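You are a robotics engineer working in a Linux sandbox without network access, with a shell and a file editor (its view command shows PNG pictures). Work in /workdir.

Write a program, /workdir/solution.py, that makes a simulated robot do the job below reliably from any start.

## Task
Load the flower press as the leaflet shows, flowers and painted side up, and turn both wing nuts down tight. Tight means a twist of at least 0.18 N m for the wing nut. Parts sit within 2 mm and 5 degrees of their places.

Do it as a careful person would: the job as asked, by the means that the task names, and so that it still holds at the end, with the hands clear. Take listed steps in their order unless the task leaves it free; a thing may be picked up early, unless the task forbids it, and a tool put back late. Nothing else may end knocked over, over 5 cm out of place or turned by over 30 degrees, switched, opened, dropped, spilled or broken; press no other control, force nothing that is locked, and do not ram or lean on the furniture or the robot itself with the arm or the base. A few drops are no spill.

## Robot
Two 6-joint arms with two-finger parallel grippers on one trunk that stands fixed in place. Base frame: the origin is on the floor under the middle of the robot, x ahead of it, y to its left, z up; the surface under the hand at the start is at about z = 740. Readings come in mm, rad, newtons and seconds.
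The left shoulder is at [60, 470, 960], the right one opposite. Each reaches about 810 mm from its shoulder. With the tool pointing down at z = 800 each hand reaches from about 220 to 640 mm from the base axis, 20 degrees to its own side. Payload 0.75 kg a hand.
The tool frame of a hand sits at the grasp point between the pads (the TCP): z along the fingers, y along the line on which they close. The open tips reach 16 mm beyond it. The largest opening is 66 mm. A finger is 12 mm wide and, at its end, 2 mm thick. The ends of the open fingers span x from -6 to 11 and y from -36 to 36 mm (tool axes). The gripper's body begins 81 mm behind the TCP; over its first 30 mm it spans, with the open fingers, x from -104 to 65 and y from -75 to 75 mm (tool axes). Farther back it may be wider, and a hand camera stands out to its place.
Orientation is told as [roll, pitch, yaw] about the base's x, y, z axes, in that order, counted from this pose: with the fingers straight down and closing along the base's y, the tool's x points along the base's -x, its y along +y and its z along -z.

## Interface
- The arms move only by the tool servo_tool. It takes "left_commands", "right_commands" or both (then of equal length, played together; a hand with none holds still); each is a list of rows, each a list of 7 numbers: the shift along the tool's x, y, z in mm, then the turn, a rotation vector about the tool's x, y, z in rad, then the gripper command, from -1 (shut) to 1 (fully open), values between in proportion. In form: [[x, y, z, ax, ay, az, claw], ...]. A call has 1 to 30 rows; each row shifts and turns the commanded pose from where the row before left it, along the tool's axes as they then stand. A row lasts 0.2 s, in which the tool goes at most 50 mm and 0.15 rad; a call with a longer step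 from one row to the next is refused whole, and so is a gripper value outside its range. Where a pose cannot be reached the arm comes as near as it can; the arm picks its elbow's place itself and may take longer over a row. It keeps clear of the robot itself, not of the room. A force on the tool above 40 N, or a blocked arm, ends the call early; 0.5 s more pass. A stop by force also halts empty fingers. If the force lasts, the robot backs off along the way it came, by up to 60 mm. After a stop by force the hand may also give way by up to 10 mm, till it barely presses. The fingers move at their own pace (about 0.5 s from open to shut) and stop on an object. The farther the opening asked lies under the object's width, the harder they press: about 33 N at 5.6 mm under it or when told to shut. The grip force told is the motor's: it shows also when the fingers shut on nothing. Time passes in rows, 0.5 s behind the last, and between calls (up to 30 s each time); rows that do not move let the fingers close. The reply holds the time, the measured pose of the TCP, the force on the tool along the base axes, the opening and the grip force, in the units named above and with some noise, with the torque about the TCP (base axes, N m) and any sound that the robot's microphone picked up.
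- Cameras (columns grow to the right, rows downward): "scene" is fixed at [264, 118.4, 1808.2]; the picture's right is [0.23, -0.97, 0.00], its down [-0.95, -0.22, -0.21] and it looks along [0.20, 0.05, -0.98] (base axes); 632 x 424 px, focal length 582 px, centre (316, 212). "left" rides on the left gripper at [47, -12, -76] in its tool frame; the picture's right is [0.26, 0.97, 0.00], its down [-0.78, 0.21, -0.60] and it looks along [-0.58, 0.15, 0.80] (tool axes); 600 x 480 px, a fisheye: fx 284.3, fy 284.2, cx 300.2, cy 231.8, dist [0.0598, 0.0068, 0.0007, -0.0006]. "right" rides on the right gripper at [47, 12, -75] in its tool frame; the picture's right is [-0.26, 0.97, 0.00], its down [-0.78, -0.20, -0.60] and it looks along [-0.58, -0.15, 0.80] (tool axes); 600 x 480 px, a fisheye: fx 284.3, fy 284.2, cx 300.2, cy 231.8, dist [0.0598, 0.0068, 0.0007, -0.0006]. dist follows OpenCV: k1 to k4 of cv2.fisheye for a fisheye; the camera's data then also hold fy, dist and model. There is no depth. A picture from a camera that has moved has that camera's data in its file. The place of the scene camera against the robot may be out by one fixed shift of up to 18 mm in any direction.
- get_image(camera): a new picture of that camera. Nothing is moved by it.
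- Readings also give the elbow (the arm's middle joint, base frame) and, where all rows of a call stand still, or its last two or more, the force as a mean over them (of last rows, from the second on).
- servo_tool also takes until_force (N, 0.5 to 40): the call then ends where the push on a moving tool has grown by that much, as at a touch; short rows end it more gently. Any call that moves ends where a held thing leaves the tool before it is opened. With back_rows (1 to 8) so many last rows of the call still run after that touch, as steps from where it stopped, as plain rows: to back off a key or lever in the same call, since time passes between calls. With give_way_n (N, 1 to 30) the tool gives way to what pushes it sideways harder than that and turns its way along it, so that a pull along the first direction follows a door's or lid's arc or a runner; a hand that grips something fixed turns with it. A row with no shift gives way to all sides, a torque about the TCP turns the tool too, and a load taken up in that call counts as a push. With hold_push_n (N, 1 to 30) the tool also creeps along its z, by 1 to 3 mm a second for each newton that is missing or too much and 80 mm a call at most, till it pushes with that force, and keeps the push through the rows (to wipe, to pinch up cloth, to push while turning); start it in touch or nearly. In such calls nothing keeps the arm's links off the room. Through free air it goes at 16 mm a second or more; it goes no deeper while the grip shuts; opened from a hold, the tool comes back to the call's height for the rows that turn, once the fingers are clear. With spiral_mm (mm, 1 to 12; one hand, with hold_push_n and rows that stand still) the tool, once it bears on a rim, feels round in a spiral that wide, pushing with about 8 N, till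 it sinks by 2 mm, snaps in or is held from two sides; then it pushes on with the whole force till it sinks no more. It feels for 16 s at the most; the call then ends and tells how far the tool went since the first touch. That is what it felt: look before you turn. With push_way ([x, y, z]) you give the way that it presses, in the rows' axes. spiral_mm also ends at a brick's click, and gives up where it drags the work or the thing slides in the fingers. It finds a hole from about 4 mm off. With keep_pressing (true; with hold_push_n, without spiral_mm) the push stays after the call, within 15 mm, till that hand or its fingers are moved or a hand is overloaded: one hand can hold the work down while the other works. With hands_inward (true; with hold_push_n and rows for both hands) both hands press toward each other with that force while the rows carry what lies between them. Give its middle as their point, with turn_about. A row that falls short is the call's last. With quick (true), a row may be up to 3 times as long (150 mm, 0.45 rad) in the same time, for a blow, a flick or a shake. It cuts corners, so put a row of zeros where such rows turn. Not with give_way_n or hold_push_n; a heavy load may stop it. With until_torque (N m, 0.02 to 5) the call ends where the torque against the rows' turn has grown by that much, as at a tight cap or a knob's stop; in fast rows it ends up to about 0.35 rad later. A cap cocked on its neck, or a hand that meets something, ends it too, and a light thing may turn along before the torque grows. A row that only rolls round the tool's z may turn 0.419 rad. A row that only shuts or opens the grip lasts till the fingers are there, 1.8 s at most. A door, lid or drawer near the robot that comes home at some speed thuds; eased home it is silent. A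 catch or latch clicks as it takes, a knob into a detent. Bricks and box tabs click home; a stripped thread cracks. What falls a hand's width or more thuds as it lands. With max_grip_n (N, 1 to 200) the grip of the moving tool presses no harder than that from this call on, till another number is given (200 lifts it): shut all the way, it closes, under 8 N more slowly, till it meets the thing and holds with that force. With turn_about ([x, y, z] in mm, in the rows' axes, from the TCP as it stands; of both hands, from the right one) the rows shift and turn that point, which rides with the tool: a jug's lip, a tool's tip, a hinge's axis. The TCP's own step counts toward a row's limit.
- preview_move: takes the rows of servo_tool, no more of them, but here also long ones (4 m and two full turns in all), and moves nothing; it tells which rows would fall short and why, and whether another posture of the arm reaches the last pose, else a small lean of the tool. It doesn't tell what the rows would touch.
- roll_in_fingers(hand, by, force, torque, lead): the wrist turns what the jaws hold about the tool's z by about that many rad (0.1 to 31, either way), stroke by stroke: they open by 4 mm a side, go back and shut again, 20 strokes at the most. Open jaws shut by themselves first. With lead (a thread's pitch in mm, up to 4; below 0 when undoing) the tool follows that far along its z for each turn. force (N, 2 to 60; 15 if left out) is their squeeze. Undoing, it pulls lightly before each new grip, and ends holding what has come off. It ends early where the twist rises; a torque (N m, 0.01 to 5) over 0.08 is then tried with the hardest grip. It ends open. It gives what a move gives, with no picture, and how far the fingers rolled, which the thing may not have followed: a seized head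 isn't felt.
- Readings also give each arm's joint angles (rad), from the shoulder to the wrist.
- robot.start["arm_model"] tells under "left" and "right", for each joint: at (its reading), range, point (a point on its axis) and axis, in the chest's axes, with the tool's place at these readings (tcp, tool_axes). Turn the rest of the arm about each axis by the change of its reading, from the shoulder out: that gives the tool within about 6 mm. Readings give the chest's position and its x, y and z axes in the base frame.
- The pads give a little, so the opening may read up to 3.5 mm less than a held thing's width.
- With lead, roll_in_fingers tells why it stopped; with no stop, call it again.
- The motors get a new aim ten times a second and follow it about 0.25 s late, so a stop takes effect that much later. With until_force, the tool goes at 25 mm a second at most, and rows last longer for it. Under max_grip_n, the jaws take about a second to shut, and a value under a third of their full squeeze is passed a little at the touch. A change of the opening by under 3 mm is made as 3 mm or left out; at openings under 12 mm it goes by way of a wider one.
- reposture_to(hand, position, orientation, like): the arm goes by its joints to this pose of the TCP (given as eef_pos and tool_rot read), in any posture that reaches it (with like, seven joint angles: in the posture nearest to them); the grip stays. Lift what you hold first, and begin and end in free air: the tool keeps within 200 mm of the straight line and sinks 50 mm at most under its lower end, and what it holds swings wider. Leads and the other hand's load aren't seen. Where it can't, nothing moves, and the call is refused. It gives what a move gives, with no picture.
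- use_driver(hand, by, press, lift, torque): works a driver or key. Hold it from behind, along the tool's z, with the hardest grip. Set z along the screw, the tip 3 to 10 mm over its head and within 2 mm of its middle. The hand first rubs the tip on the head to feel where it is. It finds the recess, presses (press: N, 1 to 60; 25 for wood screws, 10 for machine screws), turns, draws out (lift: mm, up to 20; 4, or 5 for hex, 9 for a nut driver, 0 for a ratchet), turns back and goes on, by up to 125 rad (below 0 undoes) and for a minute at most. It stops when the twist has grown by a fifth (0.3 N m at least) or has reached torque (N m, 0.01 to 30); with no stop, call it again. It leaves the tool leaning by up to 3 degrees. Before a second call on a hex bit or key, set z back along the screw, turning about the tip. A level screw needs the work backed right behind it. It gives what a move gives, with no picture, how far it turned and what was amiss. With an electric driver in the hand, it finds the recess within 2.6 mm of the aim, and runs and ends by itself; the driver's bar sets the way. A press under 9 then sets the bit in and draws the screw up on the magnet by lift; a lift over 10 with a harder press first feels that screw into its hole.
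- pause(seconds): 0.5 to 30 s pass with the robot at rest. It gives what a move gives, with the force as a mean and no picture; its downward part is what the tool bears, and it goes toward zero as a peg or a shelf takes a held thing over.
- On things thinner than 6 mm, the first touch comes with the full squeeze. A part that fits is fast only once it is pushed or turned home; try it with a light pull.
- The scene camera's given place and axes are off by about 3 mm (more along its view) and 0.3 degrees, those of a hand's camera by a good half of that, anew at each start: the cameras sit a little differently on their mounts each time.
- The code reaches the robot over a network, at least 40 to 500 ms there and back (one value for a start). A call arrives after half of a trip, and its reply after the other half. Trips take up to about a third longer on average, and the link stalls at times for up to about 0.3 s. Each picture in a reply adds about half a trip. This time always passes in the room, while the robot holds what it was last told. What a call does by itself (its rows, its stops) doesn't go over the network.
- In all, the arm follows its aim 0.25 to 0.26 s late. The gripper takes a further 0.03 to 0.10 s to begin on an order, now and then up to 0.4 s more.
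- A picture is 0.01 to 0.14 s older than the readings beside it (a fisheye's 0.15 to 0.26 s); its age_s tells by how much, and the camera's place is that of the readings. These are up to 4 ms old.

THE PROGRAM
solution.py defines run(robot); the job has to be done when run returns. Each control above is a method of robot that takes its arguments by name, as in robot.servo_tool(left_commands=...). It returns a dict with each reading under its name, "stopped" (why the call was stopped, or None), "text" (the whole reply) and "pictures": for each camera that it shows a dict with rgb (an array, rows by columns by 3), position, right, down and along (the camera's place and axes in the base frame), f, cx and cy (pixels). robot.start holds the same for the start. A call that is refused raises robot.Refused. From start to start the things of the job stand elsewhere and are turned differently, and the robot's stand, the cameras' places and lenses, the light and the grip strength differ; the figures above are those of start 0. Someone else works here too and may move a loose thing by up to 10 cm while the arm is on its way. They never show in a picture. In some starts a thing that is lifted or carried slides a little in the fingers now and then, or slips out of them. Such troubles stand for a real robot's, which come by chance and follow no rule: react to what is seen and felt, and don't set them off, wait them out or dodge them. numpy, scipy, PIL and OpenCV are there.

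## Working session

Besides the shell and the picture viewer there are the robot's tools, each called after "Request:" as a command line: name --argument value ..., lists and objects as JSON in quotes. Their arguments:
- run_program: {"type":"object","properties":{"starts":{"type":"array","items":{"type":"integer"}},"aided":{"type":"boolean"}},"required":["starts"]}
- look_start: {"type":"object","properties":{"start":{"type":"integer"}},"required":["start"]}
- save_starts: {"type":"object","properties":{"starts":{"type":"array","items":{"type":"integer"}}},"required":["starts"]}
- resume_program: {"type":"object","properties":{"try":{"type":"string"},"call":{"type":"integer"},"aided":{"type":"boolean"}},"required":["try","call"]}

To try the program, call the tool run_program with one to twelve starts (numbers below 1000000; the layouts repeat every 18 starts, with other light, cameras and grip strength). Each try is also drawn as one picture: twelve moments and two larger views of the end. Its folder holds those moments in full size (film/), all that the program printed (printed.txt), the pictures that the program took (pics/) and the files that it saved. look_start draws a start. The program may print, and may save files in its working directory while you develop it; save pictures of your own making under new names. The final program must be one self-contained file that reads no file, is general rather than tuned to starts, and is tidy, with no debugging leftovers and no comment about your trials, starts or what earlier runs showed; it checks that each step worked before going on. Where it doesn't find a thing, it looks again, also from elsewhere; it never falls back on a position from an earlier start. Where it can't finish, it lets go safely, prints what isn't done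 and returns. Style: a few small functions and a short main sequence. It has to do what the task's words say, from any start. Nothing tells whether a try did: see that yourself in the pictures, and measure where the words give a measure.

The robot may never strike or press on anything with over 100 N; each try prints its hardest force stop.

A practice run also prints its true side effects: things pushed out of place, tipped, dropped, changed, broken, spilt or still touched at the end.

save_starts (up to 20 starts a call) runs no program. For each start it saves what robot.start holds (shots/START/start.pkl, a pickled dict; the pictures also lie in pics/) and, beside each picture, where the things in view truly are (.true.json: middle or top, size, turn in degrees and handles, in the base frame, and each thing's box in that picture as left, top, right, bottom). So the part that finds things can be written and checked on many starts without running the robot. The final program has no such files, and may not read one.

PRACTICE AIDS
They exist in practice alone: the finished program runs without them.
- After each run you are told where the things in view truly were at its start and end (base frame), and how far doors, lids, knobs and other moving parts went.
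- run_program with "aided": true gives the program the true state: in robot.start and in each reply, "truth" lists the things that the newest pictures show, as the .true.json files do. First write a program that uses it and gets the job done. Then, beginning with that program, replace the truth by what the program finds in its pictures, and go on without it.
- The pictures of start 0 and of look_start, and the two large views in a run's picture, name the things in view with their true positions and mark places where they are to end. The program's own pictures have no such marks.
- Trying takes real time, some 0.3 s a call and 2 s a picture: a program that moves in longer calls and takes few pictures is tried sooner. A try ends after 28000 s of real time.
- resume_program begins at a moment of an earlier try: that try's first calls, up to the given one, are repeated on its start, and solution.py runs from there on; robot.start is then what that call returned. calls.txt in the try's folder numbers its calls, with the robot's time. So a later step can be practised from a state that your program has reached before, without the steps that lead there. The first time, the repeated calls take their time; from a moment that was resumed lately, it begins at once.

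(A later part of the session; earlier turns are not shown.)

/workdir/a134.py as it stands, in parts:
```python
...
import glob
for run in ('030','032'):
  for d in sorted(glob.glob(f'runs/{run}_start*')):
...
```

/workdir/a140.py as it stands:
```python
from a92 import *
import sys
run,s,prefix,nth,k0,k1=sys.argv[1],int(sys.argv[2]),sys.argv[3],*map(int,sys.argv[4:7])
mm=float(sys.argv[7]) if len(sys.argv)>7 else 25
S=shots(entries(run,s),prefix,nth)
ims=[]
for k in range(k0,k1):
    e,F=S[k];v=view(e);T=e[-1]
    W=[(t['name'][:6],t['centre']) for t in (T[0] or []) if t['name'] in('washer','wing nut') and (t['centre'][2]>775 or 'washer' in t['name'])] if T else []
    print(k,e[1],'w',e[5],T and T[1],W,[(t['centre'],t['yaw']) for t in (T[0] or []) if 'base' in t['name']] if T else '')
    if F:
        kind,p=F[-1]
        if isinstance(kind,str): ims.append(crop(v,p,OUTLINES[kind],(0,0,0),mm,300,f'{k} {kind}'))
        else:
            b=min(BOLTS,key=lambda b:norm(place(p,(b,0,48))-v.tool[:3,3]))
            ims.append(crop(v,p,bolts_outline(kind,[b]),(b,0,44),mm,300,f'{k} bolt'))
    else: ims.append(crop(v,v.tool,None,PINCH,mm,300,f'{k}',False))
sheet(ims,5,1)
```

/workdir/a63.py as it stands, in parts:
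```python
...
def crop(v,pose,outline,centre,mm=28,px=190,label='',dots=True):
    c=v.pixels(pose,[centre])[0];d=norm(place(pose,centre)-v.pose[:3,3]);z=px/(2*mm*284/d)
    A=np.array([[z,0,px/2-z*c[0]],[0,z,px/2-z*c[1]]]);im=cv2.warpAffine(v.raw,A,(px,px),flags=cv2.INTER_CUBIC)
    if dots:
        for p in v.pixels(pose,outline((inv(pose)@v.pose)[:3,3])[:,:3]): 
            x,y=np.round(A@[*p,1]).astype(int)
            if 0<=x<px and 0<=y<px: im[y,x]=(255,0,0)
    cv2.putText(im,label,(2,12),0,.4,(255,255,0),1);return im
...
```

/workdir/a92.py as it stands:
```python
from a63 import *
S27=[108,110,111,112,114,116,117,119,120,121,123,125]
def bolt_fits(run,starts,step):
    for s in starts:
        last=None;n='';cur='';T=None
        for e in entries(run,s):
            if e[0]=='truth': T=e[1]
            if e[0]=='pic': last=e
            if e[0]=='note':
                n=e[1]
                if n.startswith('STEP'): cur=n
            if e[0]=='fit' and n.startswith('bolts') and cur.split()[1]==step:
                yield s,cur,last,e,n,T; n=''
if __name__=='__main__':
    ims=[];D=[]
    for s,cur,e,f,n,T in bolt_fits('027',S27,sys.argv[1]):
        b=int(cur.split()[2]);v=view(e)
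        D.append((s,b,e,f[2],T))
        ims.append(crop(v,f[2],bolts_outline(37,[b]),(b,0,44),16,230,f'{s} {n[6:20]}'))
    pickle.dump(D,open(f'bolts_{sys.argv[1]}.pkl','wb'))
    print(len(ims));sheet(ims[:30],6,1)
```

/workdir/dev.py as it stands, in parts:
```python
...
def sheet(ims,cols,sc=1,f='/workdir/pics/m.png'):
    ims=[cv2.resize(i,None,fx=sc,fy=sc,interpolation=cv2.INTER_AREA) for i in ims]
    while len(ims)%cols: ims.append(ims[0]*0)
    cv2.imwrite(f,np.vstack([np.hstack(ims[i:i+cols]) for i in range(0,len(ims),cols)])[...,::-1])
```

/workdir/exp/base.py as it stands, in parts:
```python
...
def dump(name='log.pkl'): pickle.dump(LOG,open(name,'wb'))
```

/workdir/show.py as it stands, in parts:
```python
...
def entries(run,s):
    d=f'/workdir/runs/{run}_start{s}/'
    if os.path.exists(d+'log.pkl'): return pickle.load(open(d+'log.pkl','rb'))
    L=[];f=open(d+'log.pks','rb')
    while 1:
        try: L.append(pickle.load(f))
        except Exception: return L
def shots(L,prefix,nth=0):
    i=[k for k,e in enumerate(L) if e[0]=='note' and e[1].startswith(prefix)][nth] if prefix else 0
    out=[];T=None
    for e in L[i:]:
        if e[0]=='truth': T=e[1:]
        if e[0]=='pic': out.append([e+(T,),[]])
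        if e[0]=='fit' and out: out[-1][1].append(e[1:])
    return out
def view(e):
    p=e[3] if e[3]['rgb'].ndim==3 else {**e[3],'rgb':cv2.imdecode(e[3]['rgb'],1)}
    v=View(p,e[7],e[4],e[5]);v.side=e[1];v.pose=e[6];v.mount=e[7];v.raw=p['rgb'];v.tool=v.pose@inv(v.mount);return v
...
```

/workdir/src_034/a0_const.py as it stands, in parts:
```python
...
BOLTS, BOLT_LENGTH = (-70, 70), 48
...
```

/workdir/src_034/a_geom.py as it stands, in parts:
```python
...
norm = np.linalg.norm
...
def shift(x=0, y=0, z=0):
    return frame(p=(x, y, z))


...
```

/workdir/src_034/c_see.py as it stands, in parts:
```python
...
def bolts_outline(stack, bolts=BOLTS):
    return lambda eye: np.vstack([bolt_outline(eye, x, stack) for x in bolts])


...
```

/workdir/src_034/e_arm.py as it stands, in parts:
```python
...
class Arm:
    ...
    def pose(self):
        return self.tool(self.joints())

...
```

```bash
cd /workdir
sed -n 130,222p runs/034_start167/notes.txt | cut -c1-200 | grep -vE "^(small|refit|at grasp)" ; sed -n 286,318p runs/034_start167/notes.txt | cut -c1-200
```

```text
STEP add_layer pad t 840.0 call 405
plan ('left', 'pad', array([526., 181., 757.]), 1.0, np.float64(1.4), array([274.,  -3., 784.]))
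press [ 0.   -0.42  0.18  2.24  2.38  0.65] 0.72
bolts [-5.98  0.15 -0.04 -0.14 -0.33 18.88] 0.46
TROUBLE the bolts do not show as they should
groups {} [('base', 0.92, 275.0, -3.0, 754.0), ('board', 0.95, 419.0, -467.0, 764.0), ('pad', 0.91, 526.0, 183.0, 756.0), ('washer', 0.84, 366.0, 49.0, 756.0), ('washer', 0.85, 384.0, -65.0, 756.0), (
STEP add_layer pad t 1041.8 call 480
plan ('left', 'pad', array([526., 183., 756.]), 1.0, np.float64(1.8), array([275.,  -3., 784.]))
press [-0.19  0.04  0.18  2.45  2.46 -2.19] 0.73
bolts [-6.41 -0.05 -0.03 -0.07 -0.3  17.72] 0.63
in hand pad [-0.92 -0.34 -0.51  1.22  2.47  1.9 ] 0.88 53.6 [-58.28  -0.39   7.69]
in hand pad [-0.03 -0.06 -0.    2.47 -0.08  0.09] 0.93 53.6 [-58.31  -0.45   7.68]
lined up 5 [-0.2   0.24  0.28  0.24] [7.84 6.16]
in hand pad [ 0.01 -0.04 -0.02 -4.61  0.57 -0.52] 0.94 53.6 [-58.3   -0.47   7.7 ]
SUNK pad [-1.02 -0.98] 0.015 [-1.9, 1.0, 4.7]
in hand pad [ -0.03   0.09  -3.55 -35.8   -3.3    0.78] 0.94 53.6 [-58.31  -0.55   3.97]
SUNK pad [-0.7  -0.64] 0.026 [-3.5, 6.8, 3.3]
TROUBLE the pad did not go onto the press
in hand pad [ 0.    0.05 -0.07 -0.87 -1.35 -0.21] 0.9 53.6 [-58.3   -0.49   3.82]
set down [-0.27  0.03  0.18  1.55  1.54  1.59]
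groups {} [('base', 0.92, 275.0, -4.0, 754.0), ('board', 0.95, 419.0, -466.0, 764.0), ('pad', 0.9, 527.0, 183.0, 756.0), ('washer', 0.87, 367.0, 49.0, 756.0), ('washer', 0.85, 383.0, -65.0, 756.0), ('
STEP add_layer pad t 1279.6 call 584
plan ('left', 'pad', array([527., 183., 756.]), 1.0, np.float64(1.3), array([275.,  -4., 784.]))
press [-0.13  0.13  0.04  2.06 -0.72 -3.59] 0.68
bolts [-6.95  0.47 -0.03 -0.02 -0.16 25.13] 0.59
in hand pad [-1.17 -0.15 -0.06 -0.81 -1.91 -1.74] 0.89 53.6 [-58.08  -0.13   9.12]
in hand pad [-0.03 -0.07 -0.02  1.13  0.08  0.33] 0.92 53.6 [-58.11  -0.22   9.1 ]
lined up 0 [ 0.16 -0.05  0.12 -0.22] [5.74 3.93]
in hand pad [ 0.02  0.    0.03  0.48  3.48 -0.13] 0.94 53.6 [-58.1   -0.21   9.34]
SUNK pad [-1.32 -0.73] 0.015 [-2.4, 4.4, 3.7]
in hand pad [ -0.37   0.03  -3.78   3.72 -10.06  -0.53] 0.94 53.6 [-58.45  -0.14   4.95]
SUNK pad [-1.16 -0.71] 0.026 [-2.4, 5.0, 2.9]
TROUBLE the pad did not go onto the press
in hand pad [ 0.03  0.07 -0.03 -1.23 -0.46 -0.11] 0.9 53.6 [-58.42  -0.07   4.89]
set down [-0.74  1.81 -0.03  3.16  0.79 -2.84]
groups {} [('base', 0.92, 275.0, -4.0, 754.0), ('board', 0.96, 419.0, -467.0, 764.0), ('pad', 0.9, 527.0, 182.0, 756.0), ('washer', 0.85, 366.0, 49.0, 756.0), ('washer', 0.86, 384.0, -65.0, 756.0), ('
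STEP add_layer pad t 1513.4 call 684
plan ('left', 'pad', array([527., 182., 756.]), 1.0, np.float64(2.0), array([275.,  -4., 784.]))
press [ 0.36  0.18  0.22  2.08  3.34 -4.97] 0.7
bolts [-6.44  0.17 -0.06 -0.17 -0.43 19.23] 0.65
in hand pad [ 0.13 -0.23  0.1   3.13  3.51 -1.73] 0.93 53.4 [-57.01  -0.31  10.  ]
in hand pad [ 0.   -0.05 -0.05  2.44  0.14  0.25] 0.94 53.4 [-57.01  -0.37   9.96]
lined up 4 [-0.07  0.04  0.24  0.  ] [6.58 5.02]
in hand pad [-0.01 -0.03 -0.04 -1.54  5.87 -0.44] 0.94 53.4 [-57.02  -0.37  10.27]
SUNK pad [-0.71 -0.84] 0.015 [0.0, -0.6, 6.5]
in hand pad [ -0.04  -0.01  -1.57 -27.19  -3.35  -1.24] 0.93 53.4 [-57.06  -0.33   8.51]
SUNK pad [-0.86 -0.81] 0.026 [-5.9, 9.9, 4.4]
in hand pad [-0.05  0.01 -4.39 24.81 -5.65 -1.03] 0.94 53.4 [-57.09  -0.19   3.78]
SUNK pad [-0.72 -0.87] 0.036 [-0.2, -0.1, 6.4]
TROUBLE the pad did not go onto the press
in hand pad [ 0.03  0.06 -0.1  -0.11  1.16 -0.28] 0.86 53.4 [-57.07  -0.11   3.75]
set down [ 0.26  0.59  0.02  2.79 -1.86 -0.54]
groups {} [('base', 0.91, 274.0, -4.0, 754.0), ('board', 0.95, 419.0, -466.0, 764.0), ('pad', 0.91, 527.0, 181.0, 757.0), ('washer', 0.85, 367.0, 49.0, 756.0), ('washer', 0.86, 384.0, -65.0, 756.0), (
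STEP add_layer pad t 1752.7 call 786
plan ('left', 'pad', array([527., 181., 757.]), 1.0, np.float64(1.6), array([274.,  -4., 784.]))
press [-0.12 -0.35  0.12  2.51  3.4  -6.41] 0.72
bolts [ 0.21 -0.74 -0.02 -0.08 -0.29 -0.84] 0.75
in hand pad [-0.24 -0.4  -0.38 -1.21  0.24 -2.74] 0.88 53.6 [-57.37   0.13   8.6 ]
in hand pad [-0.04 -0.04 -0.02  2.84  0.03  0.42] 0.91 53.6 [-57.41   0.07   8.59]
lined up 6 [-0.12  0.18  0.3   0.34] [5.81 5.14]
in hand pad [  0.04  -0.05   0.    -3.06 -10.77  -0.77] 0.86 53.6 [-57.35   0.06   7.95]
SUNK pad [6.13 5.72] 0.015 [-2.2, 4.3, -2.9]
in hand pad [-0.06  0.01 -0.04  0.18 -2.42 -0.34] 0.86 53.6 [-57.4    0.08   7.76]
press [ 0.75  1.34  0.09  1.16  1.62 -1.75] 0.65
STEP add_layer board t 1811.4 call 821
STEP start_nut 70 t 2038.8 call 943
plan ('left', 'nut', array([296., 178., 740.]), 0, np.float64(0.0), array([282.,  67., 802.]))
plan ('left', 'nut', array([296., 178., 740.]), 0, np.float64(0.0), array([282.,  67., 802.]))
refit nut [ 0.06  0.13 -0.03  3.78  6.13  4.56] 0.73
refit nut [-0.44 -0.13 -0.02  0.8   5.93 -1.91] 0.72
at grasp [-0.36  0.52  0.01 -3.07 -1.64 -2.35]
in hand nut [ 0.18  0.32 -0.12 -6.25  3.44  0.03] 0.74 32.8 [ 0.62 -0.2  22.88]
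stopped left stopped in row 18 (left hand): the held thing left the tool; the commanded pose is now the measured one []
TROUBLE the arm was stopped on its way
press [-0.84 -0.94  0.18  0.25 -0.51 -0.14] 0.7
nut [ 0.4 -1.8  3.3] 1.74 0.71
press [-0.34  0.36  0.02  0.28  0.05 -3.23] 0.69
nut [ 1.9 -3.3 -0. ] 2.67 0.27
seated [ 1.29 -0.83  0.16] 0.83 1.0 0.05
small [295.8  177.58 750.  ] [] None
small [274.43 -62.56 801.  ] [] None
small [281.21  57.25 801.  ] [] None
small [277.82  -2.66 801.  ] [] None
small [261.99 111.03 750.  ] [0.19] None
small [ 253.88 -113.63  750.  ] [] None
small [281.77 100.78 750.  ] [0.2] None
small [688.97 532.04 750.  ] [] None
small [695.76 567.84 750.  ] [] None
small [ 675.99 -207.55  750.  ] [] None
groups {'nut': 1} [('base', 0.78, 278.0, -3.0, 754.0)]
press [ 0.72 -0.06  0.13  0.4  -0.63 -0.81] 0.76
nut [ 0.4 -2.1  3.1] 1.73 0.75
press [-0.74 -0.26  0.07  0.35  0.28  2.45] 0.64
nut [ 2.1 -3.4 -0. ] 2.66 0.28
seated [ 1.59 -1.04  0.75] 0.83 1.0 0.04
small [295.8  177.58 750.  ] [] None
small [274.85 -62.61 801.  ] [] None
small [281.43  57.21 801.  ] [] None
```

```bash
cd /workdir && cat > a145.py <<'EOF'
from a92 import *
s,c0,c1=map(int,sys.argv[2:5]);last={}
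for e in entries(sys.argv[1],s):
    if e[0]=='truth' and e[1] and c0<=e[2]<=c1:
        r=[(t['name'][:9],t['centre'],t['yaw']) for t in e[1] if any(k in t['name'] for k in sys.argv[5].split(','))]
        if r!=last: print(e[2],r)
        last=r
EOF
python a145.py 034 167 940 1100 wing,base | cut -c1-220 | head -30
```

```text
941 [('press bas', [284.0, -2.0, 771.0], 87.0), ('wing nut', [281.0, -72.0, 807.0], -170.0), ('wing nut', [301.0, 178.0, 749.0], 163.0)]
955 [('press bas', [284.0, -2.0, 771.0], 87.0), ('wing nut', [281.0, -72.0, 807.0], -170.0), ('wing nut', [301.0, 178.0, 777.0], 162.0)]
```

```bash
cd /workdir && python a145.py 034 167 956 3500 wing | cut -c1-200 | sort -k2 -u | head; cat > a146.py <<'EOF'
from a92 import *
S=shots(entries('034',167),'STEP add_layer pad',4)
e,F=S[0];v=view(e);ims=[]
for kind,p in F:
    for b in BOLTS: ims.append(crop(v,p,bolts_outline(kind,[b]),(b,0,38),22,330,f'{b}'))
for b in BOLTS: ims.append(crop(v,F[0][1],None,(b,0,38),22,330,f'{b}',False))
print(len(F),v.pose[:3,3])
sheet(ims,6,.8)
EOF
python a146.py; ls runs/034_start167/film
```

```text
2 [265.72  99.41 896.05]
00_0s.png
01_108s.png
02_347s.png
03_817s.png
04_1283s.png
05_1957s.png
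06_2971s.png
07_3660s.png
08_4501s.png
09_5547s.png
10_6814s.png
11_8138s.png
```

View /workdir/pics/m.png

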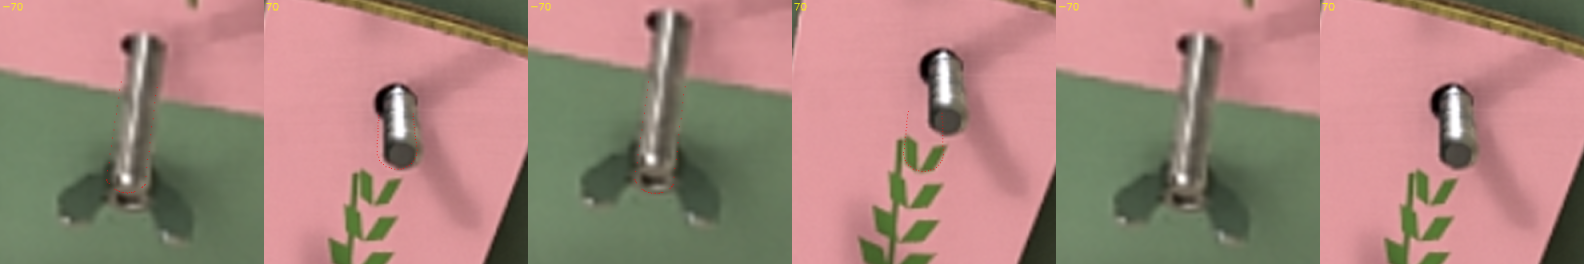

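View /workdir/runs/034_start167/film.png

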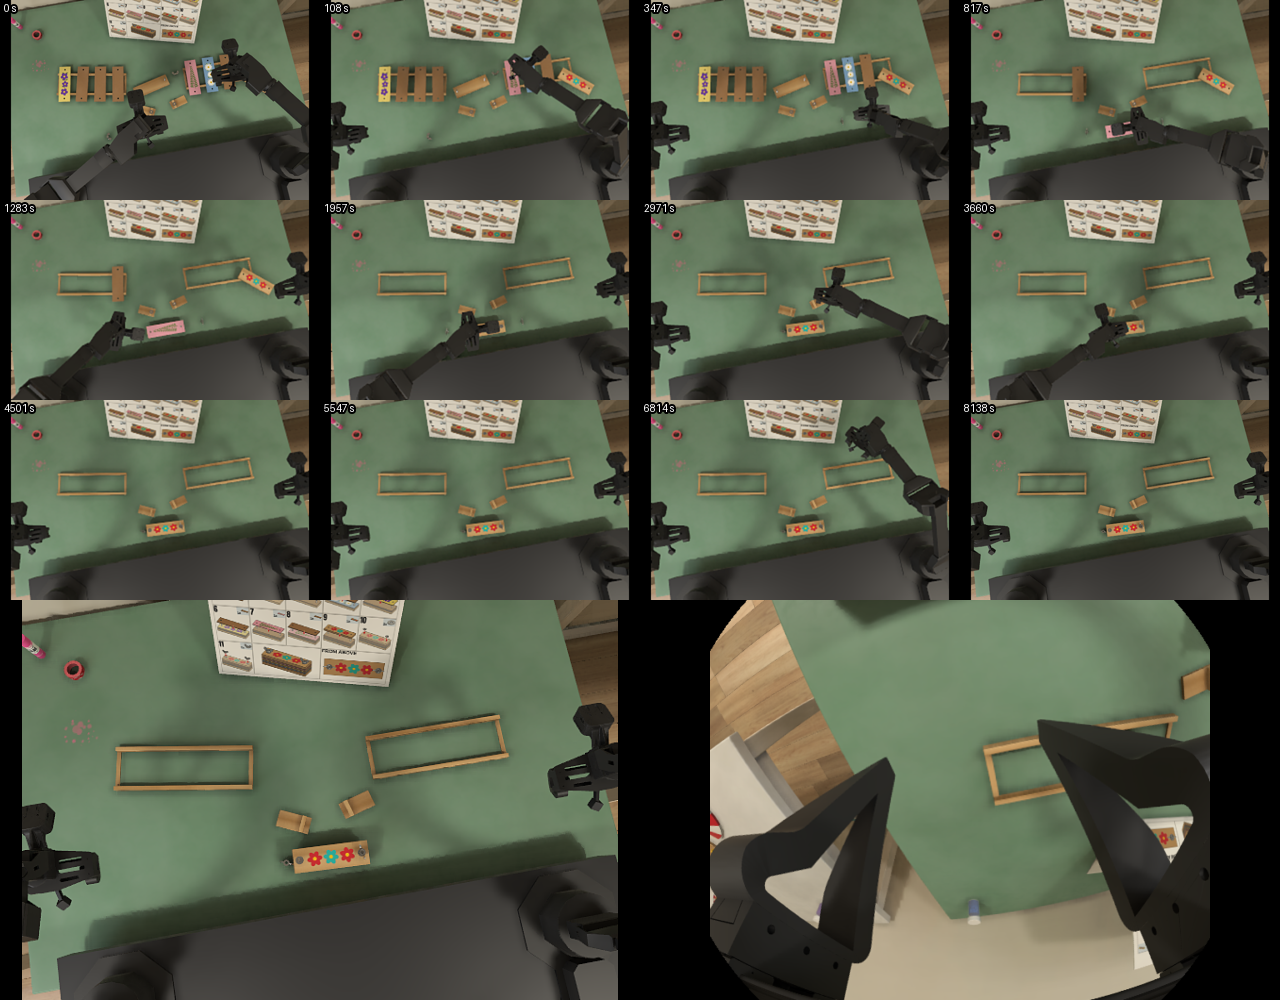

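```bash
cd /workdir && cat > a147.py <<'EOF'
from a92 import *
import re
run,s=sys.argv[1],int(sys.argv[2]);pt=np.array(eval(sys.argv[3]),float)
ims=[];last=[];keep=[]
for e in entries(run,s):
    if e[0]=='pic': last=last[-1:]+[e]
    if e[0]=='note' and e[1].startswith('small'):
        p=np.array([float(x) for x in re.findall(r'-?\d+\.\d*',e[1])[:3]])
        if norm(p-pt)<35:
            print(e[1][:120]);keep.append((last[-1] if 'None' in e[1] and not re.search(r'\[0\.',e[1]) else last[0],last[-1],p))
for a,b,p in keep[:6]:
    for e in(a,b): ims.append(crop(view(e),shift(*pt),None,(0,0,0),45,330,'',False))
pickle.dump(keep,open(f'lost{s}.pkl','wb'))
sheet(ims,4,1)
EOF
python a147.py 034 167 "(281,100,750)" | head -20
```

```text
small [261.99 111.03 750.  ] [0.19] None
small [281.77 100.78 750.  ] [0.2] None
small [261.99 111.03 750.  ] [0.21] None
small [290.35  94.89 750.  ] [0.24] None
small [261.99 111.03 750.  ] [0.28] None
small [281.47  97.12 750.  ] [0.32] None
small [261.51 110.46 750.  ] [0.26] None
small [281.14 101.69 750.  ] [] None
small [261.51 110.46 750.  ] [0.24] None
small [289.85  95.04 750.  ] [0.0, 0.0] None
small [261.51 110.46 750.  ] [] None
small [281.26  97.16 750.  ] [0.0, 0.0] None
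small [260.88 111.22 750.  ] [] None
small [281.87 102.19 750.  ] [] None
small [260.88 111.22 750.  ] [] None
small [290.96  94.24 750.  ] [] None
small [260.88 111.22 750.  ] [] None
small [281.67  97.21 750.  ] [] None
small [260.78 110.23 750.  ] [0.22] None
small [281.65 101.59 750.  ] [] None
```

View /workdir/pics/m.png

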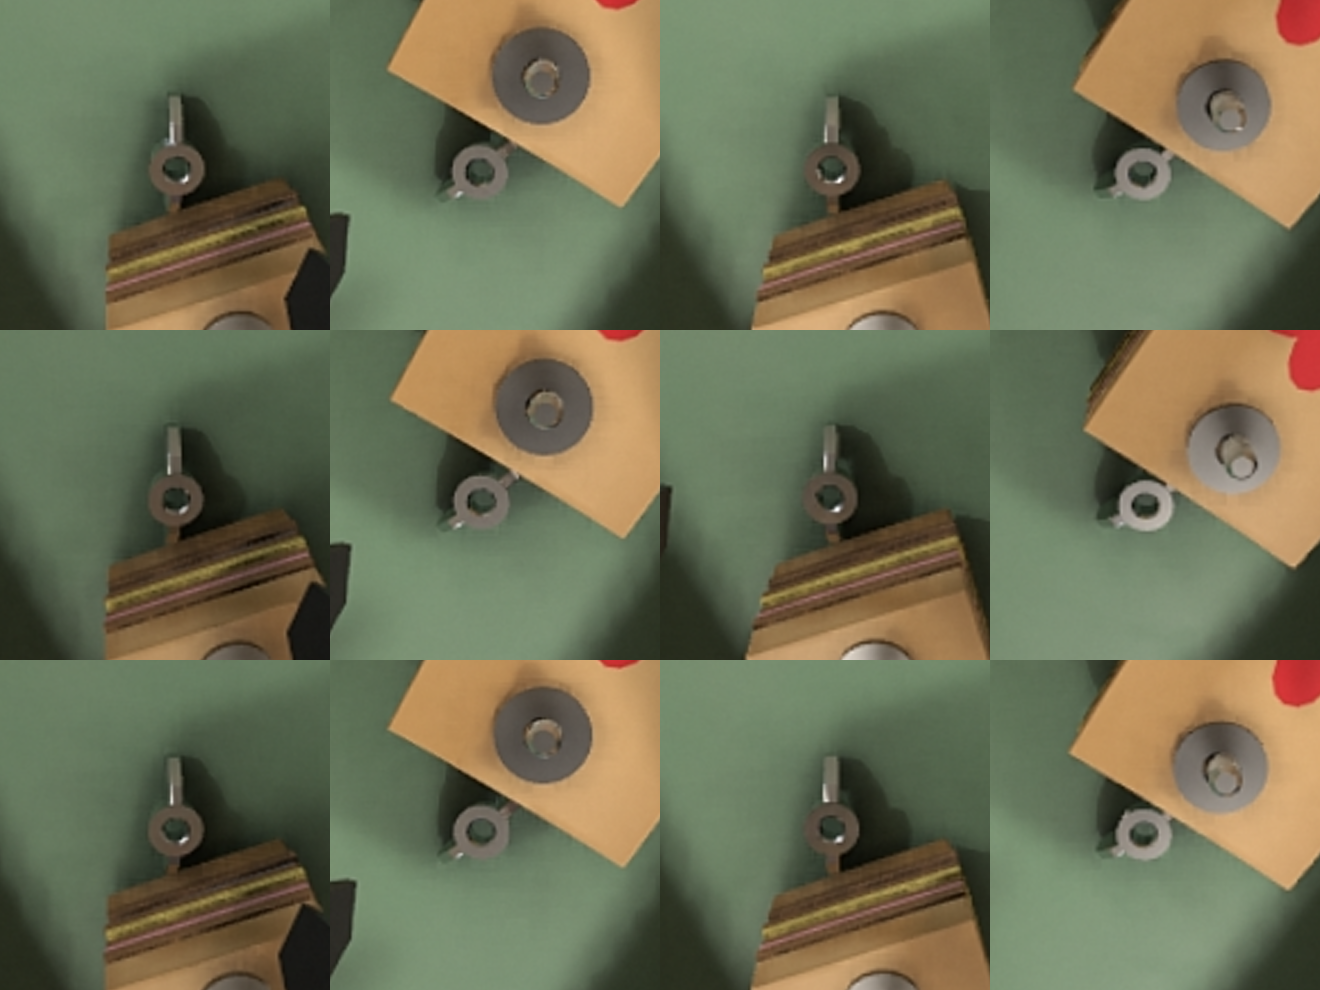

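```bash
cd /workdir
cat a127.py; sed -i "s/('030','032')/('034',)/" a127.py a133.py a134.py; python a127.py; for s in 146 148 156 159 160 162 169 172 175; do echo == $s; grep -E "^HOLDER set|^TIGHT|^SNUG|^STEP (tighten|undo)" runs/034_start$s/notes.txt | cut -c1-150; done
```

```text
from a92 import *
import glob
for run in ('030','032'):
  for d in sorted(glob.glob(f'runs/{run}_start*')):
    s=int(d.split('start')[1])
    cur=None;seq={-70:[],70:[]};rolls={-70:0,70:0};W={-70:[],70:[]}
    for e in entries(run,s):
        if e[0]=='note' and e[1].startswith('STEP'):
            w=e[1].split(); cur=int(w[2]) if w[1]=='tighten' else None
        if e[0]=='note' and cur and ' roll ' in e[1]: rolls[cur]+=1
        if e[0]=='truth' and cur and e[1]:
            b=[t for t in e[1] if 'base' in t['name']]
            N=sorted([t for t in e[1] if 'wing' in t['name'] and t['centre'][2]>790],key=lambda t:t['centre'][1])
            Ws=sorted([t for t in e[1] if t['name']=='washer' and t['centre'][2]>785],key=lambda t:t['centre'][1])
            if b and len(N)==2:
                for i,(k,t) in enumerate(zip((-70,70),N)):
                    y=(t['yaw']-b[0]['yaw'])%360
                    w=(Ws[i]['yaw']-b[0]['yaw'])%360 if len(Ws)==2 else np.nan
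                    if not seq[k] or abs(seq[k][-1][0]-y)>1.5: seq[k].append((y,t['centre'][2],w))
    for k in seq:
        if len(seq[k])<8: continue
        y,z,w=np.array(seq[k]).T;turns=np.r_[0,np.cumsum((-np.diff(y)+10)%360-10)]/360
        lo,hi=(z-.5+turns).max(),(z+.5+turns).min()
        print(run,s,f'{k:3d}','PLATEAU' if rolls[k]>45 else 'hard   ','turns %.2f'%turns[-1],'z0 %.2f..%.2f'%(lo,hi),'end %.2f..%.2f'%(lo-turns[-1],hi-turns[-1]),'yaw end',y[-1]%360,'washer turned',((-np.diff(w)+30)%360-30).round()[-7:])
034 146 -70 PLATEAU turns 5.68 z0 806.87..807.08 end 801.19..801.40 yaw end 38.0 washer turned [ 0.  0. -1.  4.  1.  2.  1.]
034 146  70 PLATEAU turns 5.71 z0 806.58..807.05 end 800.88..801.34 yaw end 265.0 washer turned [0. 0. 0. 0. 0. 1. 2.]
034 148 -70 hard    turns 6.18 z0 806.68..807.08 end 800.50..800.90 yaw end 44.0 washer turned [0. 0. 0. 0. 0. 4. 1.]
034 148  70 hard    turns 6.36 z0 806.86..806.94 end 800.50..800.59 yaw end 344.0 washer turned [ 0.  0.  0.  0. -1.  4.  0.]
034 156 -70 PLATEAU turns 5.70 z0 806.60..807.08 end 800.90..801.38 yaw end 211.0 washer turned [0. 1. 8. 1. 0. 1. 1.]
034 156  70 hard    turns 6.10 z0 806.60..806.95 end 800.50..800.84 yaw end 251.0 washer turned [ 0.  0.  0. -1.  0.  1.  1.]
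034 159 -70 hard    turns 6.20 z0 806.70..806.71 end 800.50..800.50 yaw end 255.0 washer turned [ 0.  0. -1.  1.  1.  5.  0.]
034 159  70 hard    turns 6.26 z0 806.76..807.09 end 800.50..800.84 yaw end 69.0 washer turned [0. 0. 0. 0. 2. 3. 2.]
034 160 -70 hard    turns 6.26 z0 806.76..807.08 end 800.50..800.82 yaw end 188.0 washer turned [-1.  0.  0.  0.  1.  4. -1.]
034 160  70 hard    turns 6.36 z0 806.86..807.08 end 800.50..800.72 yaw end 26.0 washer turned [ 0.  0.  0.  0. -1.  2.  2.]
034 162 -70 hard    turns 6.18 z0 806.68..807.08 end 800.50..800.90 yaw end 36.0 washer turned [ 0.  0.  0. -1.  1.  1.  0.]
034 162  70 hard    turns 6.36 z0 806.60..806.86 end 800.24..800.50 yaw end 202.0 washer turned [ 0.  0. -1.  1. -1.  3.  1.]
034 169 -70 PLATEAU turns 5.70 z0 806.59..807.08 end 800.89..801.38 yaw end 207.0 washer turned [0. 0. 0. 0. 8. 0. 0.]
034 169  70 hard    turns 6.32 z0 806.50..806.82 end 800.18..800.50 yaw end 354.0 washer turned [0. 0. 0. 0. 0. 2. 3.]
034 172 -70 PLATEAU turns 5.72 z0 806.61..807.10 end 800.89..801.38 yaw end 19.0 washer turned [0. 0. 0. 3. 0. 0. 6.]
034 172  70 hard    turns 6.27 z0 806.77..806.94 end 800.50..800.68 yaw end 8.0 washer turned [0. 0. 0. 0. 1. 3. 2.]
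034 175 -70 hard    turns 6.07 z0 806.61..807.09 end 800.54..801.02 yaw end 263.0 washer turned [ 0.  0.  0.  0.  2.  4. -1.]
034 175  70 hard    turns 6.20 z0 806.70..806.94 end 800.50..800.74 yaw end 221.0 washer turned [0. 0. 0. 0. 0. 1. 0.]
== 146
STEP tighten -70 t 2438.0 call 1061
HOLDER set 0.04 force [-3.3, 6.2, 16.9] torque [0.3, -0.21, 0.09] lag [ -2.  35.  -1.  19.  -7. -18.] z 796.34 w 53.6
SNUG after 13
STEP tighten 70 t 2946.9 call 1343
HOLDER set 0.022 force [-3.8, -3.8, 4.9] torque [0.42, -0.01, -0.08] lag [ 1. 22.  2.  4. -1. -9.] z 798.04 w 53.3
SNUG after 13
STEP tighten -70 t 3411.0 call 1590
HOLDER set 0.03 force [-6.1, 4.8, 9.2] torque [0.23, -0.1, 0.18] lag [ 1. 30.  1. -1. -1.  3.] z 797.6 w 53.3
TIGHT after 16
STEP tighten 70 t 3559.5 call 1658
HOLDER set 0.022 force [-2.5, -5.4, 7.8] torque [0.07, 0.16, 0.04] lag [  0.  22.   2.   0.  -0. -11.] z 797.74 w 53.3
TIGHT after 15
== 148
STEP tighten -70 t 1668.1 call 693
HOLDER set 0.04 force [-7.1, 11.6, 15.5] torque [-0.42, 0.13, -0.13] lag [-2. 37.  1.  2. -7.  2.] z 797.34 w 53.6
TIGHT after 14
STEP tighten 70 t 2141.7 call 858
HOLDER set 0.04 force [-5.9, -7.1, 16.2] torque [-0.21, -0.09, -0.19] lag [  4.  36.   2.  -5. -11.   7.] z 798.09 w 53.6
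TIGHT after 14
STEP undo
HOLDER set 0.022 force [-1.5, 2.4, 3.4] torque [-0.35, 0.23, -0.11] lag [ 2. 20.  0.  5. -0.  1.] z 797.13 w 53.6
== 156
STEP tighten -70 t 1469.9 call 730
HOLDER set 0.04 force [-4.0, 6.8, 17.2] torque [0.29, -0.41, 0.15] lag [-2. 38.  2.  2. -7. -6.] z 798.0 w 53.4
SNUG after 13
STEP tighten 70 t 1943.2 call 1014
HOLDER set 0.04 force [-4.9, -5.9, 14.8] torque [-0.38, 0.0, 0.03] lag [  1.  39.  -2. -14.  -2.   7.] z 797.21 w 53.4
TIGHT after 14
STEP tighten -70 t 2372.6 call 1204
HOLDER set 0.03 force [-3.0, 5.7, 10.2] torque [0.37, -0.21, 0.06] lag [  2.  27.   1.  10.   2. -11.] z 796.7 w 55.0
TIGHT after 15
== 159
STEP tighten -70 t 1138.1 call 603
HOLDER set 0.022 force [-0.4, 0.5, 5.9] torque [-0.12, -0.01, 0.0] lag [-3. 23.  3. -9. -2.  3.] z 798.76 w 53.4
TIGHT after 15
STEP tighten 70 t 1605.7 call 805
HOLDER set 0.04 force [-6.8, -11.6, 16.1] torque [-0.21, 0.05, -0.1] lag [ 1. 35.  2. -2. -4. -7.] z 795.8 w 53.4
TIGHT after 14
STEP undo
HOLDER set 0.03 force [-3.3, 5.1, 13.1] torque [0.38, -0.26, 0.28] lag [ -2.  28.   1.  11.  -4. -13.] z 797.86 w 53.4
== 160
STEP tighten -70 t 1906.2 call 781
HOLDER set 0.022 force [-1.8, 1.8, 8.5] torque [0.33, -0.16, 0.07] lag [-3. 22.  1.  1. -5. -1.] z 798.82 w 53.4
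TIGHT after 14
STEP tighten 70 t 2386.6 call 958
HOLDER set 0.022 force [-2.8, -1.2, 7.5] torque [-0.43, -0.24, -0.2] lag [ 2. 22. -0.  6. -4. -9.] z 797.9 w 53.4
TIGHT after 14
== 162
STEP tighten -70 t 1227.5 call 620
HOLDER set 0.04 force [-4.7, 8.9, 18.8] torque [0.34, -0.22, -0.01] lag [-2. 37.  2.  4. -3. -4.] z 797.44 w 53.6
TIGHT after 14
STEP tighten 70 t 1666.6 call 800
HOLDER set 0.04 force [-5.7, -7.3, 15.8] torque [-0.32, -0.11, -0.19] lag [ 2. 36.  2. -7. -5.  6.] z 797.42 w 53.6
TIGHT after 14
STEP undo
HOLDER set 0.03 force [-1.5, 1.0, 10.7] torque [0.42, -0.35, 0.25] lag [-2. 25.  2.  8. -5. -9.] z 796.53 w 53.6
== 169
STEP tighten -70 t 1329.2 call 618
HOLDER set 0.04 force [-3.3, 4.5, 15.6] torque [0.41, -0.32, 0.13] lag [-3. 35.  3.  2. -9. -6.] z 796.91 w 53.6
SNUG after 13
STEP tighten 70 t 1862.3 call 926
HOLDER set 0.022 force [-3.6, -4.7, 5.8] torque [0.13, 0.03, -0.03] lag [ 1. 24. -2.  0. -0. -6.] z 798.36 w 53.6
TIGHT after 14
STEP tighten -70 t 2283.0 call 1089
HOLDER set 0.04 force [-5.0, 7.8, 17.6] torque [0.25, -0.3, 0.23] lag [-1. 37. -0.  7. -3.  0.] z 797.01 w 53.6
TIGHT after 15
== 172
STEP tighten -70 t 1260.0 call 610
HOLDER set 0.04 force [-6.8, 8.7, 14.7] torque [0.2, -0.19, 0.29] lag [-3. 37.  1.  4. -6.  2.] z 796.93 w 53.4
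SNUG after 13
STEP tighten 70 t 1717.4 call 845
HOLDER set 0.04 force [-4.6, -7.5, 15.5] torque [-0.32, -0.18, -0.11] lag [  1.  39.  -1. -10.  -1.   4.] z 797.44 w 53.4
TIGHT after 14
STEP tighten -70 t 2143.3 call 1020
HOLDER set 0.04 force [-7.8, 10.3, 16.6] torque [0.21, -0.25, 0.08] lag [-4. 37.  1. -5. -8.  3.] z 797.41 w 53.4
TIGHT after 15
== 175
STEP tighten -70 t 1244.3 call 582
HOLDER set 0.04 force [-1.5, 5.7, 17.4] torque [0.31, -0.07, -0.16] lag [ -1.  37.   3.  11.  -4. -12.] z 797.97 w 53.5
TIGHT after 13
STEP tighten 70 t 1653.5 call 739
HOLDER set 0.04 force [-3.2, -8.9, 17.7] torque [-0.32, 0.14, 0.06] lag [ 0. 39.  1. -3. -2. -1.] z 797.97 w 53.5
TIGHT after 14
```

```bash
cd /workdir && for s in 148 159 162; do echo == $s; sed -n '/^STEP undo/,$p' runs/034_start$s/notes.txt | grep -E "undo t|truth" | awk '/undo t/{printf "%s:%s ", $(NF>0? 0:0)=="" ? "" : "", ""; match($0,/q5 [-0-9.]+/); a=substr($0,RSTART+3,RLENGTH-3); match($0,/Tz [-0-9.]+/); b=substr($0,RSTART+3,RLENGTH-3); printf "%s/%s ",a,b; next}{print ""; print substr($0,1,200)}'; done; python a133.py
```

```text
== 148

truth [([280.0, -9.0, 771.0], 85.0), ([274.0, -78.0, 801.0], 128.0), ([286.0, 61.0, 800.0], 69.0)]
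: 1.33/-0.02 : 1.3/-0.13 : 1.26/-0.04 : 1.22/-0.06 : 1.17/0.02 : 1.14/-0.05 : 1.1/-0.11 : 1.06/-0.05 : 1.01/-0.06 : 0.98/-0.03 : 0.94/-0.04 : 0.9/-0.05 : 0.86/-0.04 : 0.82/-0.1 : 0.77/-0.08 : 0.74/-0.18 : 0.71/-0.05 : 0.67/-0.05 : 0.64/-0.16 : 0.6/-0.08 : 0.56/-0.03 : 0.53/-0.17 : 0.5/-0.06 : 0.46/-0.17 : 0.43/-0.05 : 0.4/-0.06 : 0.36/-0.07 : 0.31/-0.03 : 0.27/0.02 : 0.23/-0.04 : 0.2/-0.17 : 0.17/-0.02 
truth [([280.0, -9.0, 771.0], 85.0), ([274.0, -79.0, 801.0], -168.0), ([287.0, 60.0, 800.0], 69.0)]
== 159

truth [([263.0, 48.0, 771.0], 88.0), ([260.0, -22.0, 801.0], -17.0), ([265.0, 118.0, 800.0], 157.0)]
: 0.7/-0.07 : 0.67/-0.13 : 0.62/-0.09 : 0.57/0.03 : 0.55/-0.15 : 0.5/-0.07 : 0.47/-0.16 : 0.44/-0.21 : 0.42/-0.16 : 0.4/-0.19 : 0.36/-0.05 : 0.33/-0.15 : 0.29/-0.15 : 0.24/-0.13 : 0.21/-0.18 : 0.18/-0.21 : 0.16/-0.18 : 0.14/-0.2 : 0.11/-0.16 : 0.09/-0.18 : 0.06/-0.05 : 0.02/-0.16 : -0.0/-0.17 : -0.03/-0.14 : -0.07/-0.06 : -0.11/-0.13 : -0.15/-0.15 : -0.19/-0.13 : -0.23/-0.18 : -0.26/-0.04 : -0.29/-0.15 : -0.34/-0.14 
truth [([263.0, 47.0, 771.0], 88.0), ([261.0, -23.0, 801.0], 38.0), ([265.0, 117.0, 800.0], 157.0)]
== 162

truth [([264.0, 2.0, 771.0], 87.0), ([261.0, -68.0, 801.0], 124.0), ([268.0, 72.0, 800.0], -71.0)]
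: 1.31/0.0 : 1.28/-0.13 : 1.24/-0.12 : 1.21/-0.2 : 1.18/-0.06 : 1.14/-0.16 : 1.11/-0.06 : 1.08/-0.18 : 1.05/-0.17 : 1.02/-0.06 : 0.98/-0.05 : 0.94/-0.03 : 0.91/-0.17 : 0.87/-0.05 : 0.84/-0.2 : 0.82/-0.13 : 0.77/-0.16 : 0.75/-0.16 : 0.72/-0.15 : 0.68/-0.05 : 0.65/-0.17 : 0.61/-0.06 : 0.58/-0.13 : 0.54/-0.14 : 0.49/-0.03 : 0.46/-0.1 : 0.42/-0.08 : 0.38/-0.12 : 0.34/-0.15 : 0.29/-0.13 : 0.26/-0.15 : 0.22/-0.15 
truth [([264.0, 1.0, 771.0], 87.0), ([261.0, -69.0, 801.0], -175.0), ([267.0, 71.0, 800.0], -71.0)]
[(0.22, 81), (0.72, 181), (1.21, 176), (1.71, 180), (2.22, 183), (2.72, 179), (3.22, 179), (3.72, 181), (4.22, 179), (4.71, 179), (5.2, 176), (5.71, 182), (5.71, 0), (5.71, 0)]
[(0.59, 212), (1.08, 177), (1.58, 181), (2.08, 180), (2.58, 180), (3.09, 182), (3.58, 177), (4.08, 179), (4.58, 182), (5.07, 176), (5.57, 179), (5.71, 49)]
[(0.6, 215), (1.09, 178), (1.59, 178), (2.09, 180), (2.6, 183), (3.1, 182), (3.59, 175), (4.09, 179), (4.59, 181), (5.08, 178), (5.58, 179), (6.08, 179), (6.18, 38), (6.18, 0)]
```

View /workdir/out.png

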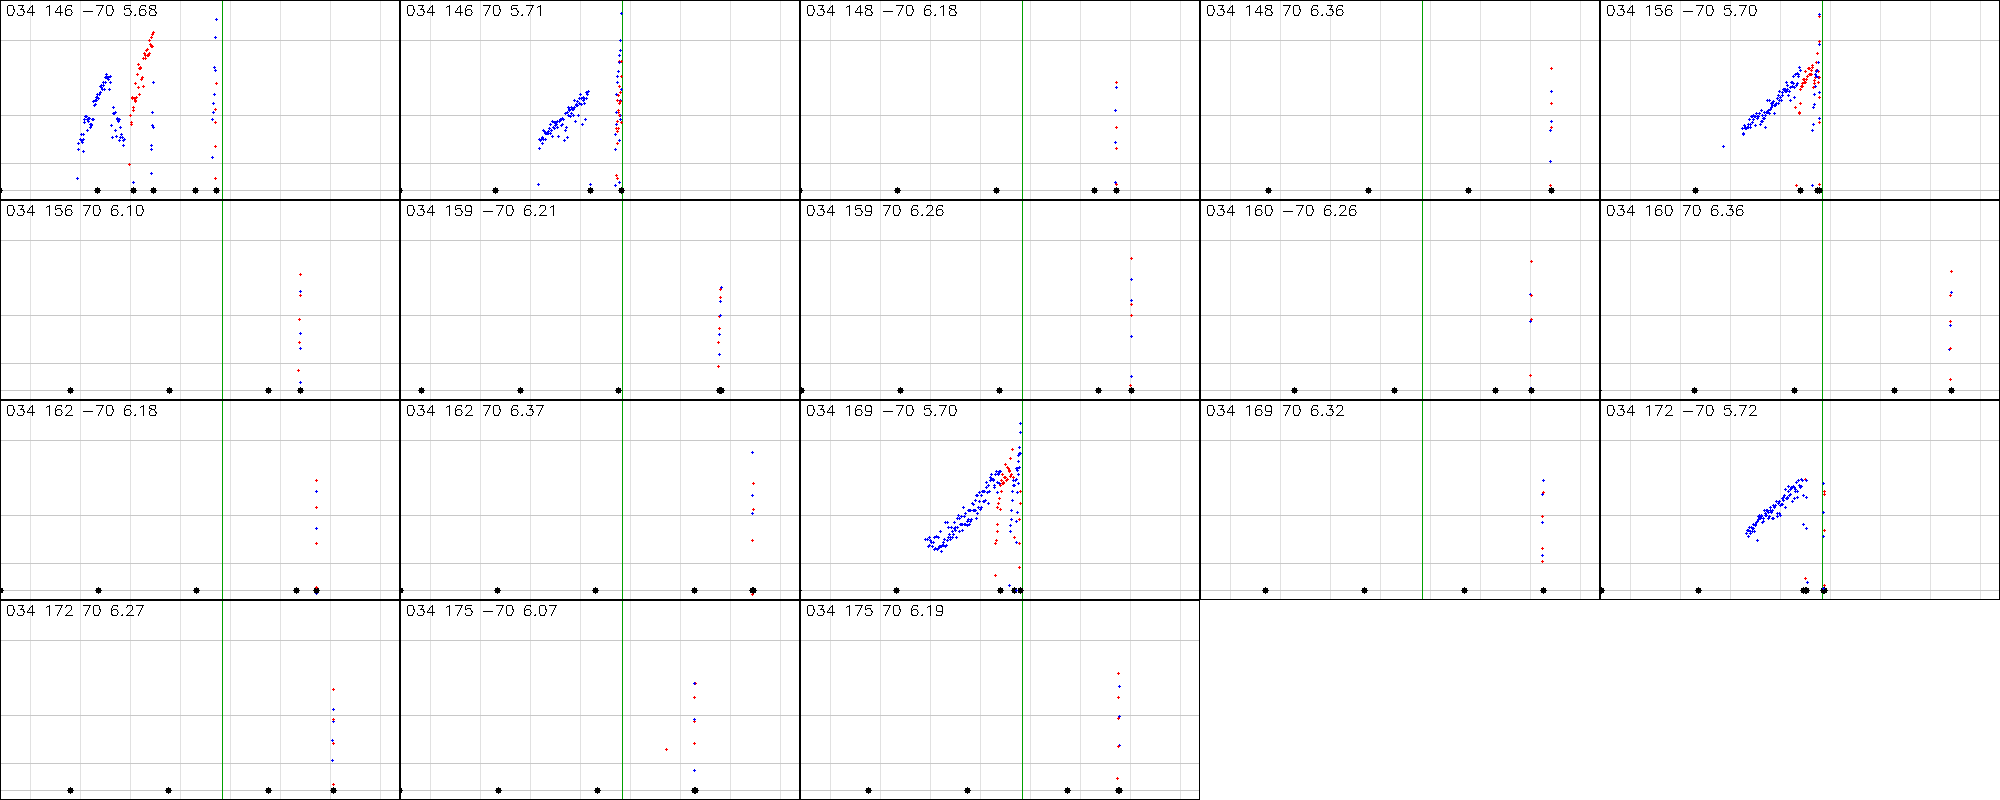

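```bash
cd /workdir && for s in 148 159 162; do echo == $s; sed -n '/^STEP undo/,$p' runs/034_start$s/notes.txt | grep -E "undo t" | head -9 | cut -c1-150; done; echo; grep -B12 "^TIGHT" runs/034_start162/notes.txt | grep -E "roll|STROKE|TIGHT" | cut -c1-170 | head -24; ls -l --time-style=full-iso runs/033_start152/ | cut -c30-120; grep -rhoiE "[^.]*(crack|sound|click|thud|heard)[^.]*" runs/034_start*/notes.txt | sort | uniq -c | head
```

```text
== 148
   undo t 2656.0 lag [10. -1.] q5 1.33 Tz -0.02 w 18.0 0.9  
   undo t 2657.5 lag [ 10. -14.] q5 1.3 Tz -0.13 w 18.0 1.2  
   undo t 2659.2 lag [ 10. -12.] q5 1.26 Tz -0.04 w 18.0 1.0  
   undo t 2660.8 lag [ 9. -7.] q5 1.22 Tz -0.06 w 18.0 0.7  
   undo t 2662.3 lag [10. -1.] q5 1.17 Tz 0.02 w 17.6 0.1  
   undo t 2663.9 lag [ 9. -7.] q5 1.14 Tz -0.05 w 17.6 0.2  
   undo t 2665.5 lag [ 9. -9.] q5 1.1 Tz -0.11 w 17.6 0.1  
   undo t 2667.0 lag [10. -9.] q5 1.06 Tz -0.05 w 18.0 0.8  
   undo t 2668.5 lag [ 9. -5.] q5 1.01 Tz -0.06 w 18.0 1.2  
== 159
   undo t 2068.2 lag [ 8. -3.] q5 0.7 Tz -0.07 w 18.8 1.7  
   undo t 2069.4 lag [  7. -15.] q5 0.67 Tz -0.13 w 18.8 1.4  
   undo t 2070.6 lag [ 9. -9.] q5 0.62 Tz -0.09 w 18.8 1.6  
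   undo t 2072.2 lag [ 9. -1.] q5 0.57 Tz 0.03 w 18.0 0.0  
   undo t 2073.4 lag [  8. -12.] q5 0.55 Tz -0.15 w 18.2 0.9  
   undo t 2074.4 lag [ 9. -7.] q5 0.5 Tz -0.07 w 18.4 1.9  
   undo t 2075.3 lag [  9. -12.] q5 0.47 Tz -0.16 w 18.4 2.0  
   undo t 2076.3 lag [  9. -14.] q5 0.44 Tz -0.21 w 18.4 1.6  
   undo t 2077.3 lag [  9. -14.] q5 0.42 Tz -0.16 w 18.4 2.2  
== 162
   undo t 2154.1 lag [7. 1.] q5 1.31 Tz 0.0 w 17.9 1.2  
   undo t 2155.2 lag [  8. -10.] q5 1.28 Tz -0.13 w 17.9 0.8  
   undo t 2156.4 lag [ 8. -9.] q5 1.24 Tz -0.12 w 18.5 2.0  
   undo t 2157.6 lag [  8. -14.] q5 1.21 Tz -0.2 w 18.5 1.9  
   undo t 2158.6 lag [ 7. -8.] q5 1.18 Tz -0.06 w 18.5 2.0  
   undo t 2159.8 lag [  8. -16.] q5 1.14 Tz -0.16 w 18.5 1.6  
   undo t 2160.7 lag [ 8. -5.] q5 1.11 Tz -0.06 w 18.5 2.7  
   undo t 2161.9 lag [  8. -12.] q5 1.08 Tz -0.18 w 18.5 2.2  
   undo t 2162.9 lag [  8. -11.] q5 1.05 Tz -0.17 w 18.5 2.2  

   roll t 1615.7 lag [15. 36.] q5 -0.2 Tz 0.41 w 18.7 1.6  
   roll t 1616.7 lag [15. 43.] q5 -0.19 Tz 0.66 w 19.0 2.2  
STROKE 13 0.01 True
   roll t 1638.5 lag [23.  0.] q5 -0.21 Tz 0.02 w 19.1 2.5 stopped in row 11 (right hand): the torque grew by the amount asked; t 
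   roll t 1639.5 lag [12. 28.] q5 -0.22 Tz 0.31 w 19.0 2.3  
   roll t 1640.5 lag [12. 43.] q5 -0.21 Tz 0.55 w 19.0 1.8  
   roll t 1641.5 lag [10. 55.] q5 -0.2 Tz 0.73 w 19.1 2.5  
STROKE 14 0.01 True
TIGHT after 14
   roll t 2051.5 lag [ 9. 67.] q5 0.93 Tz 0.92 w 18.7 2.9  
STROKE 13 0.02 True
   roll t 2082.2 lag [23.  0.] q5 0.94 Tz -0.03 w 18.1 1.3 stopped in row 11 (left hand): the torque grew by the amount asked; th 
   roll t 2084.2 lag [13. 37.] q5 0.94 Tz 0.33 w 18.1 1.4  
   roll t 2085.4 lag [14. 46.] q5 0.95 Tz 0.54 w 18.2 1.3  
   roll t 2086.4 lag [13. 58.] q5 0.96 Tz 0.71 w 18.3 2.0  
STROKE 14 0.02 True
TIGHT after 14

9680 1970-01-01 00:00:00.000000000 +0000 calls.txt
4096 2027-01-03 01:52:39.055529458 +0000 film
3328 1970-01-01 00:00:00.000000000 +0000 film.png
7742 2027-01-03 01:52:20.503528571 +0000 log.pks
1514 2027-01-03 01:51:59.346785211 +0000 notes.txt
4096 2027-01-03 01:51:58.742569660 +0000 pics
   0 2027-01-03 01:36:33.965787237 +0000 printed.txt
1382 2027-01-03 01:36:33.651023498 +0000 solution.py
6607 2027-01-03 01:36:34.983898265 +0000 state_0.pkl
0549 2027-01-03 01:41:59.490029926 +0000 state_153.pkl
9983 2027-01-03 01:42:52.704138051 +0000 state_183.pkl
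9820 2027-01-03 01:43:57.479929234 +0000 state_216.pkl
0411 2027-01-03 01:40:19.774802219 +0000 state_95.pkl
```

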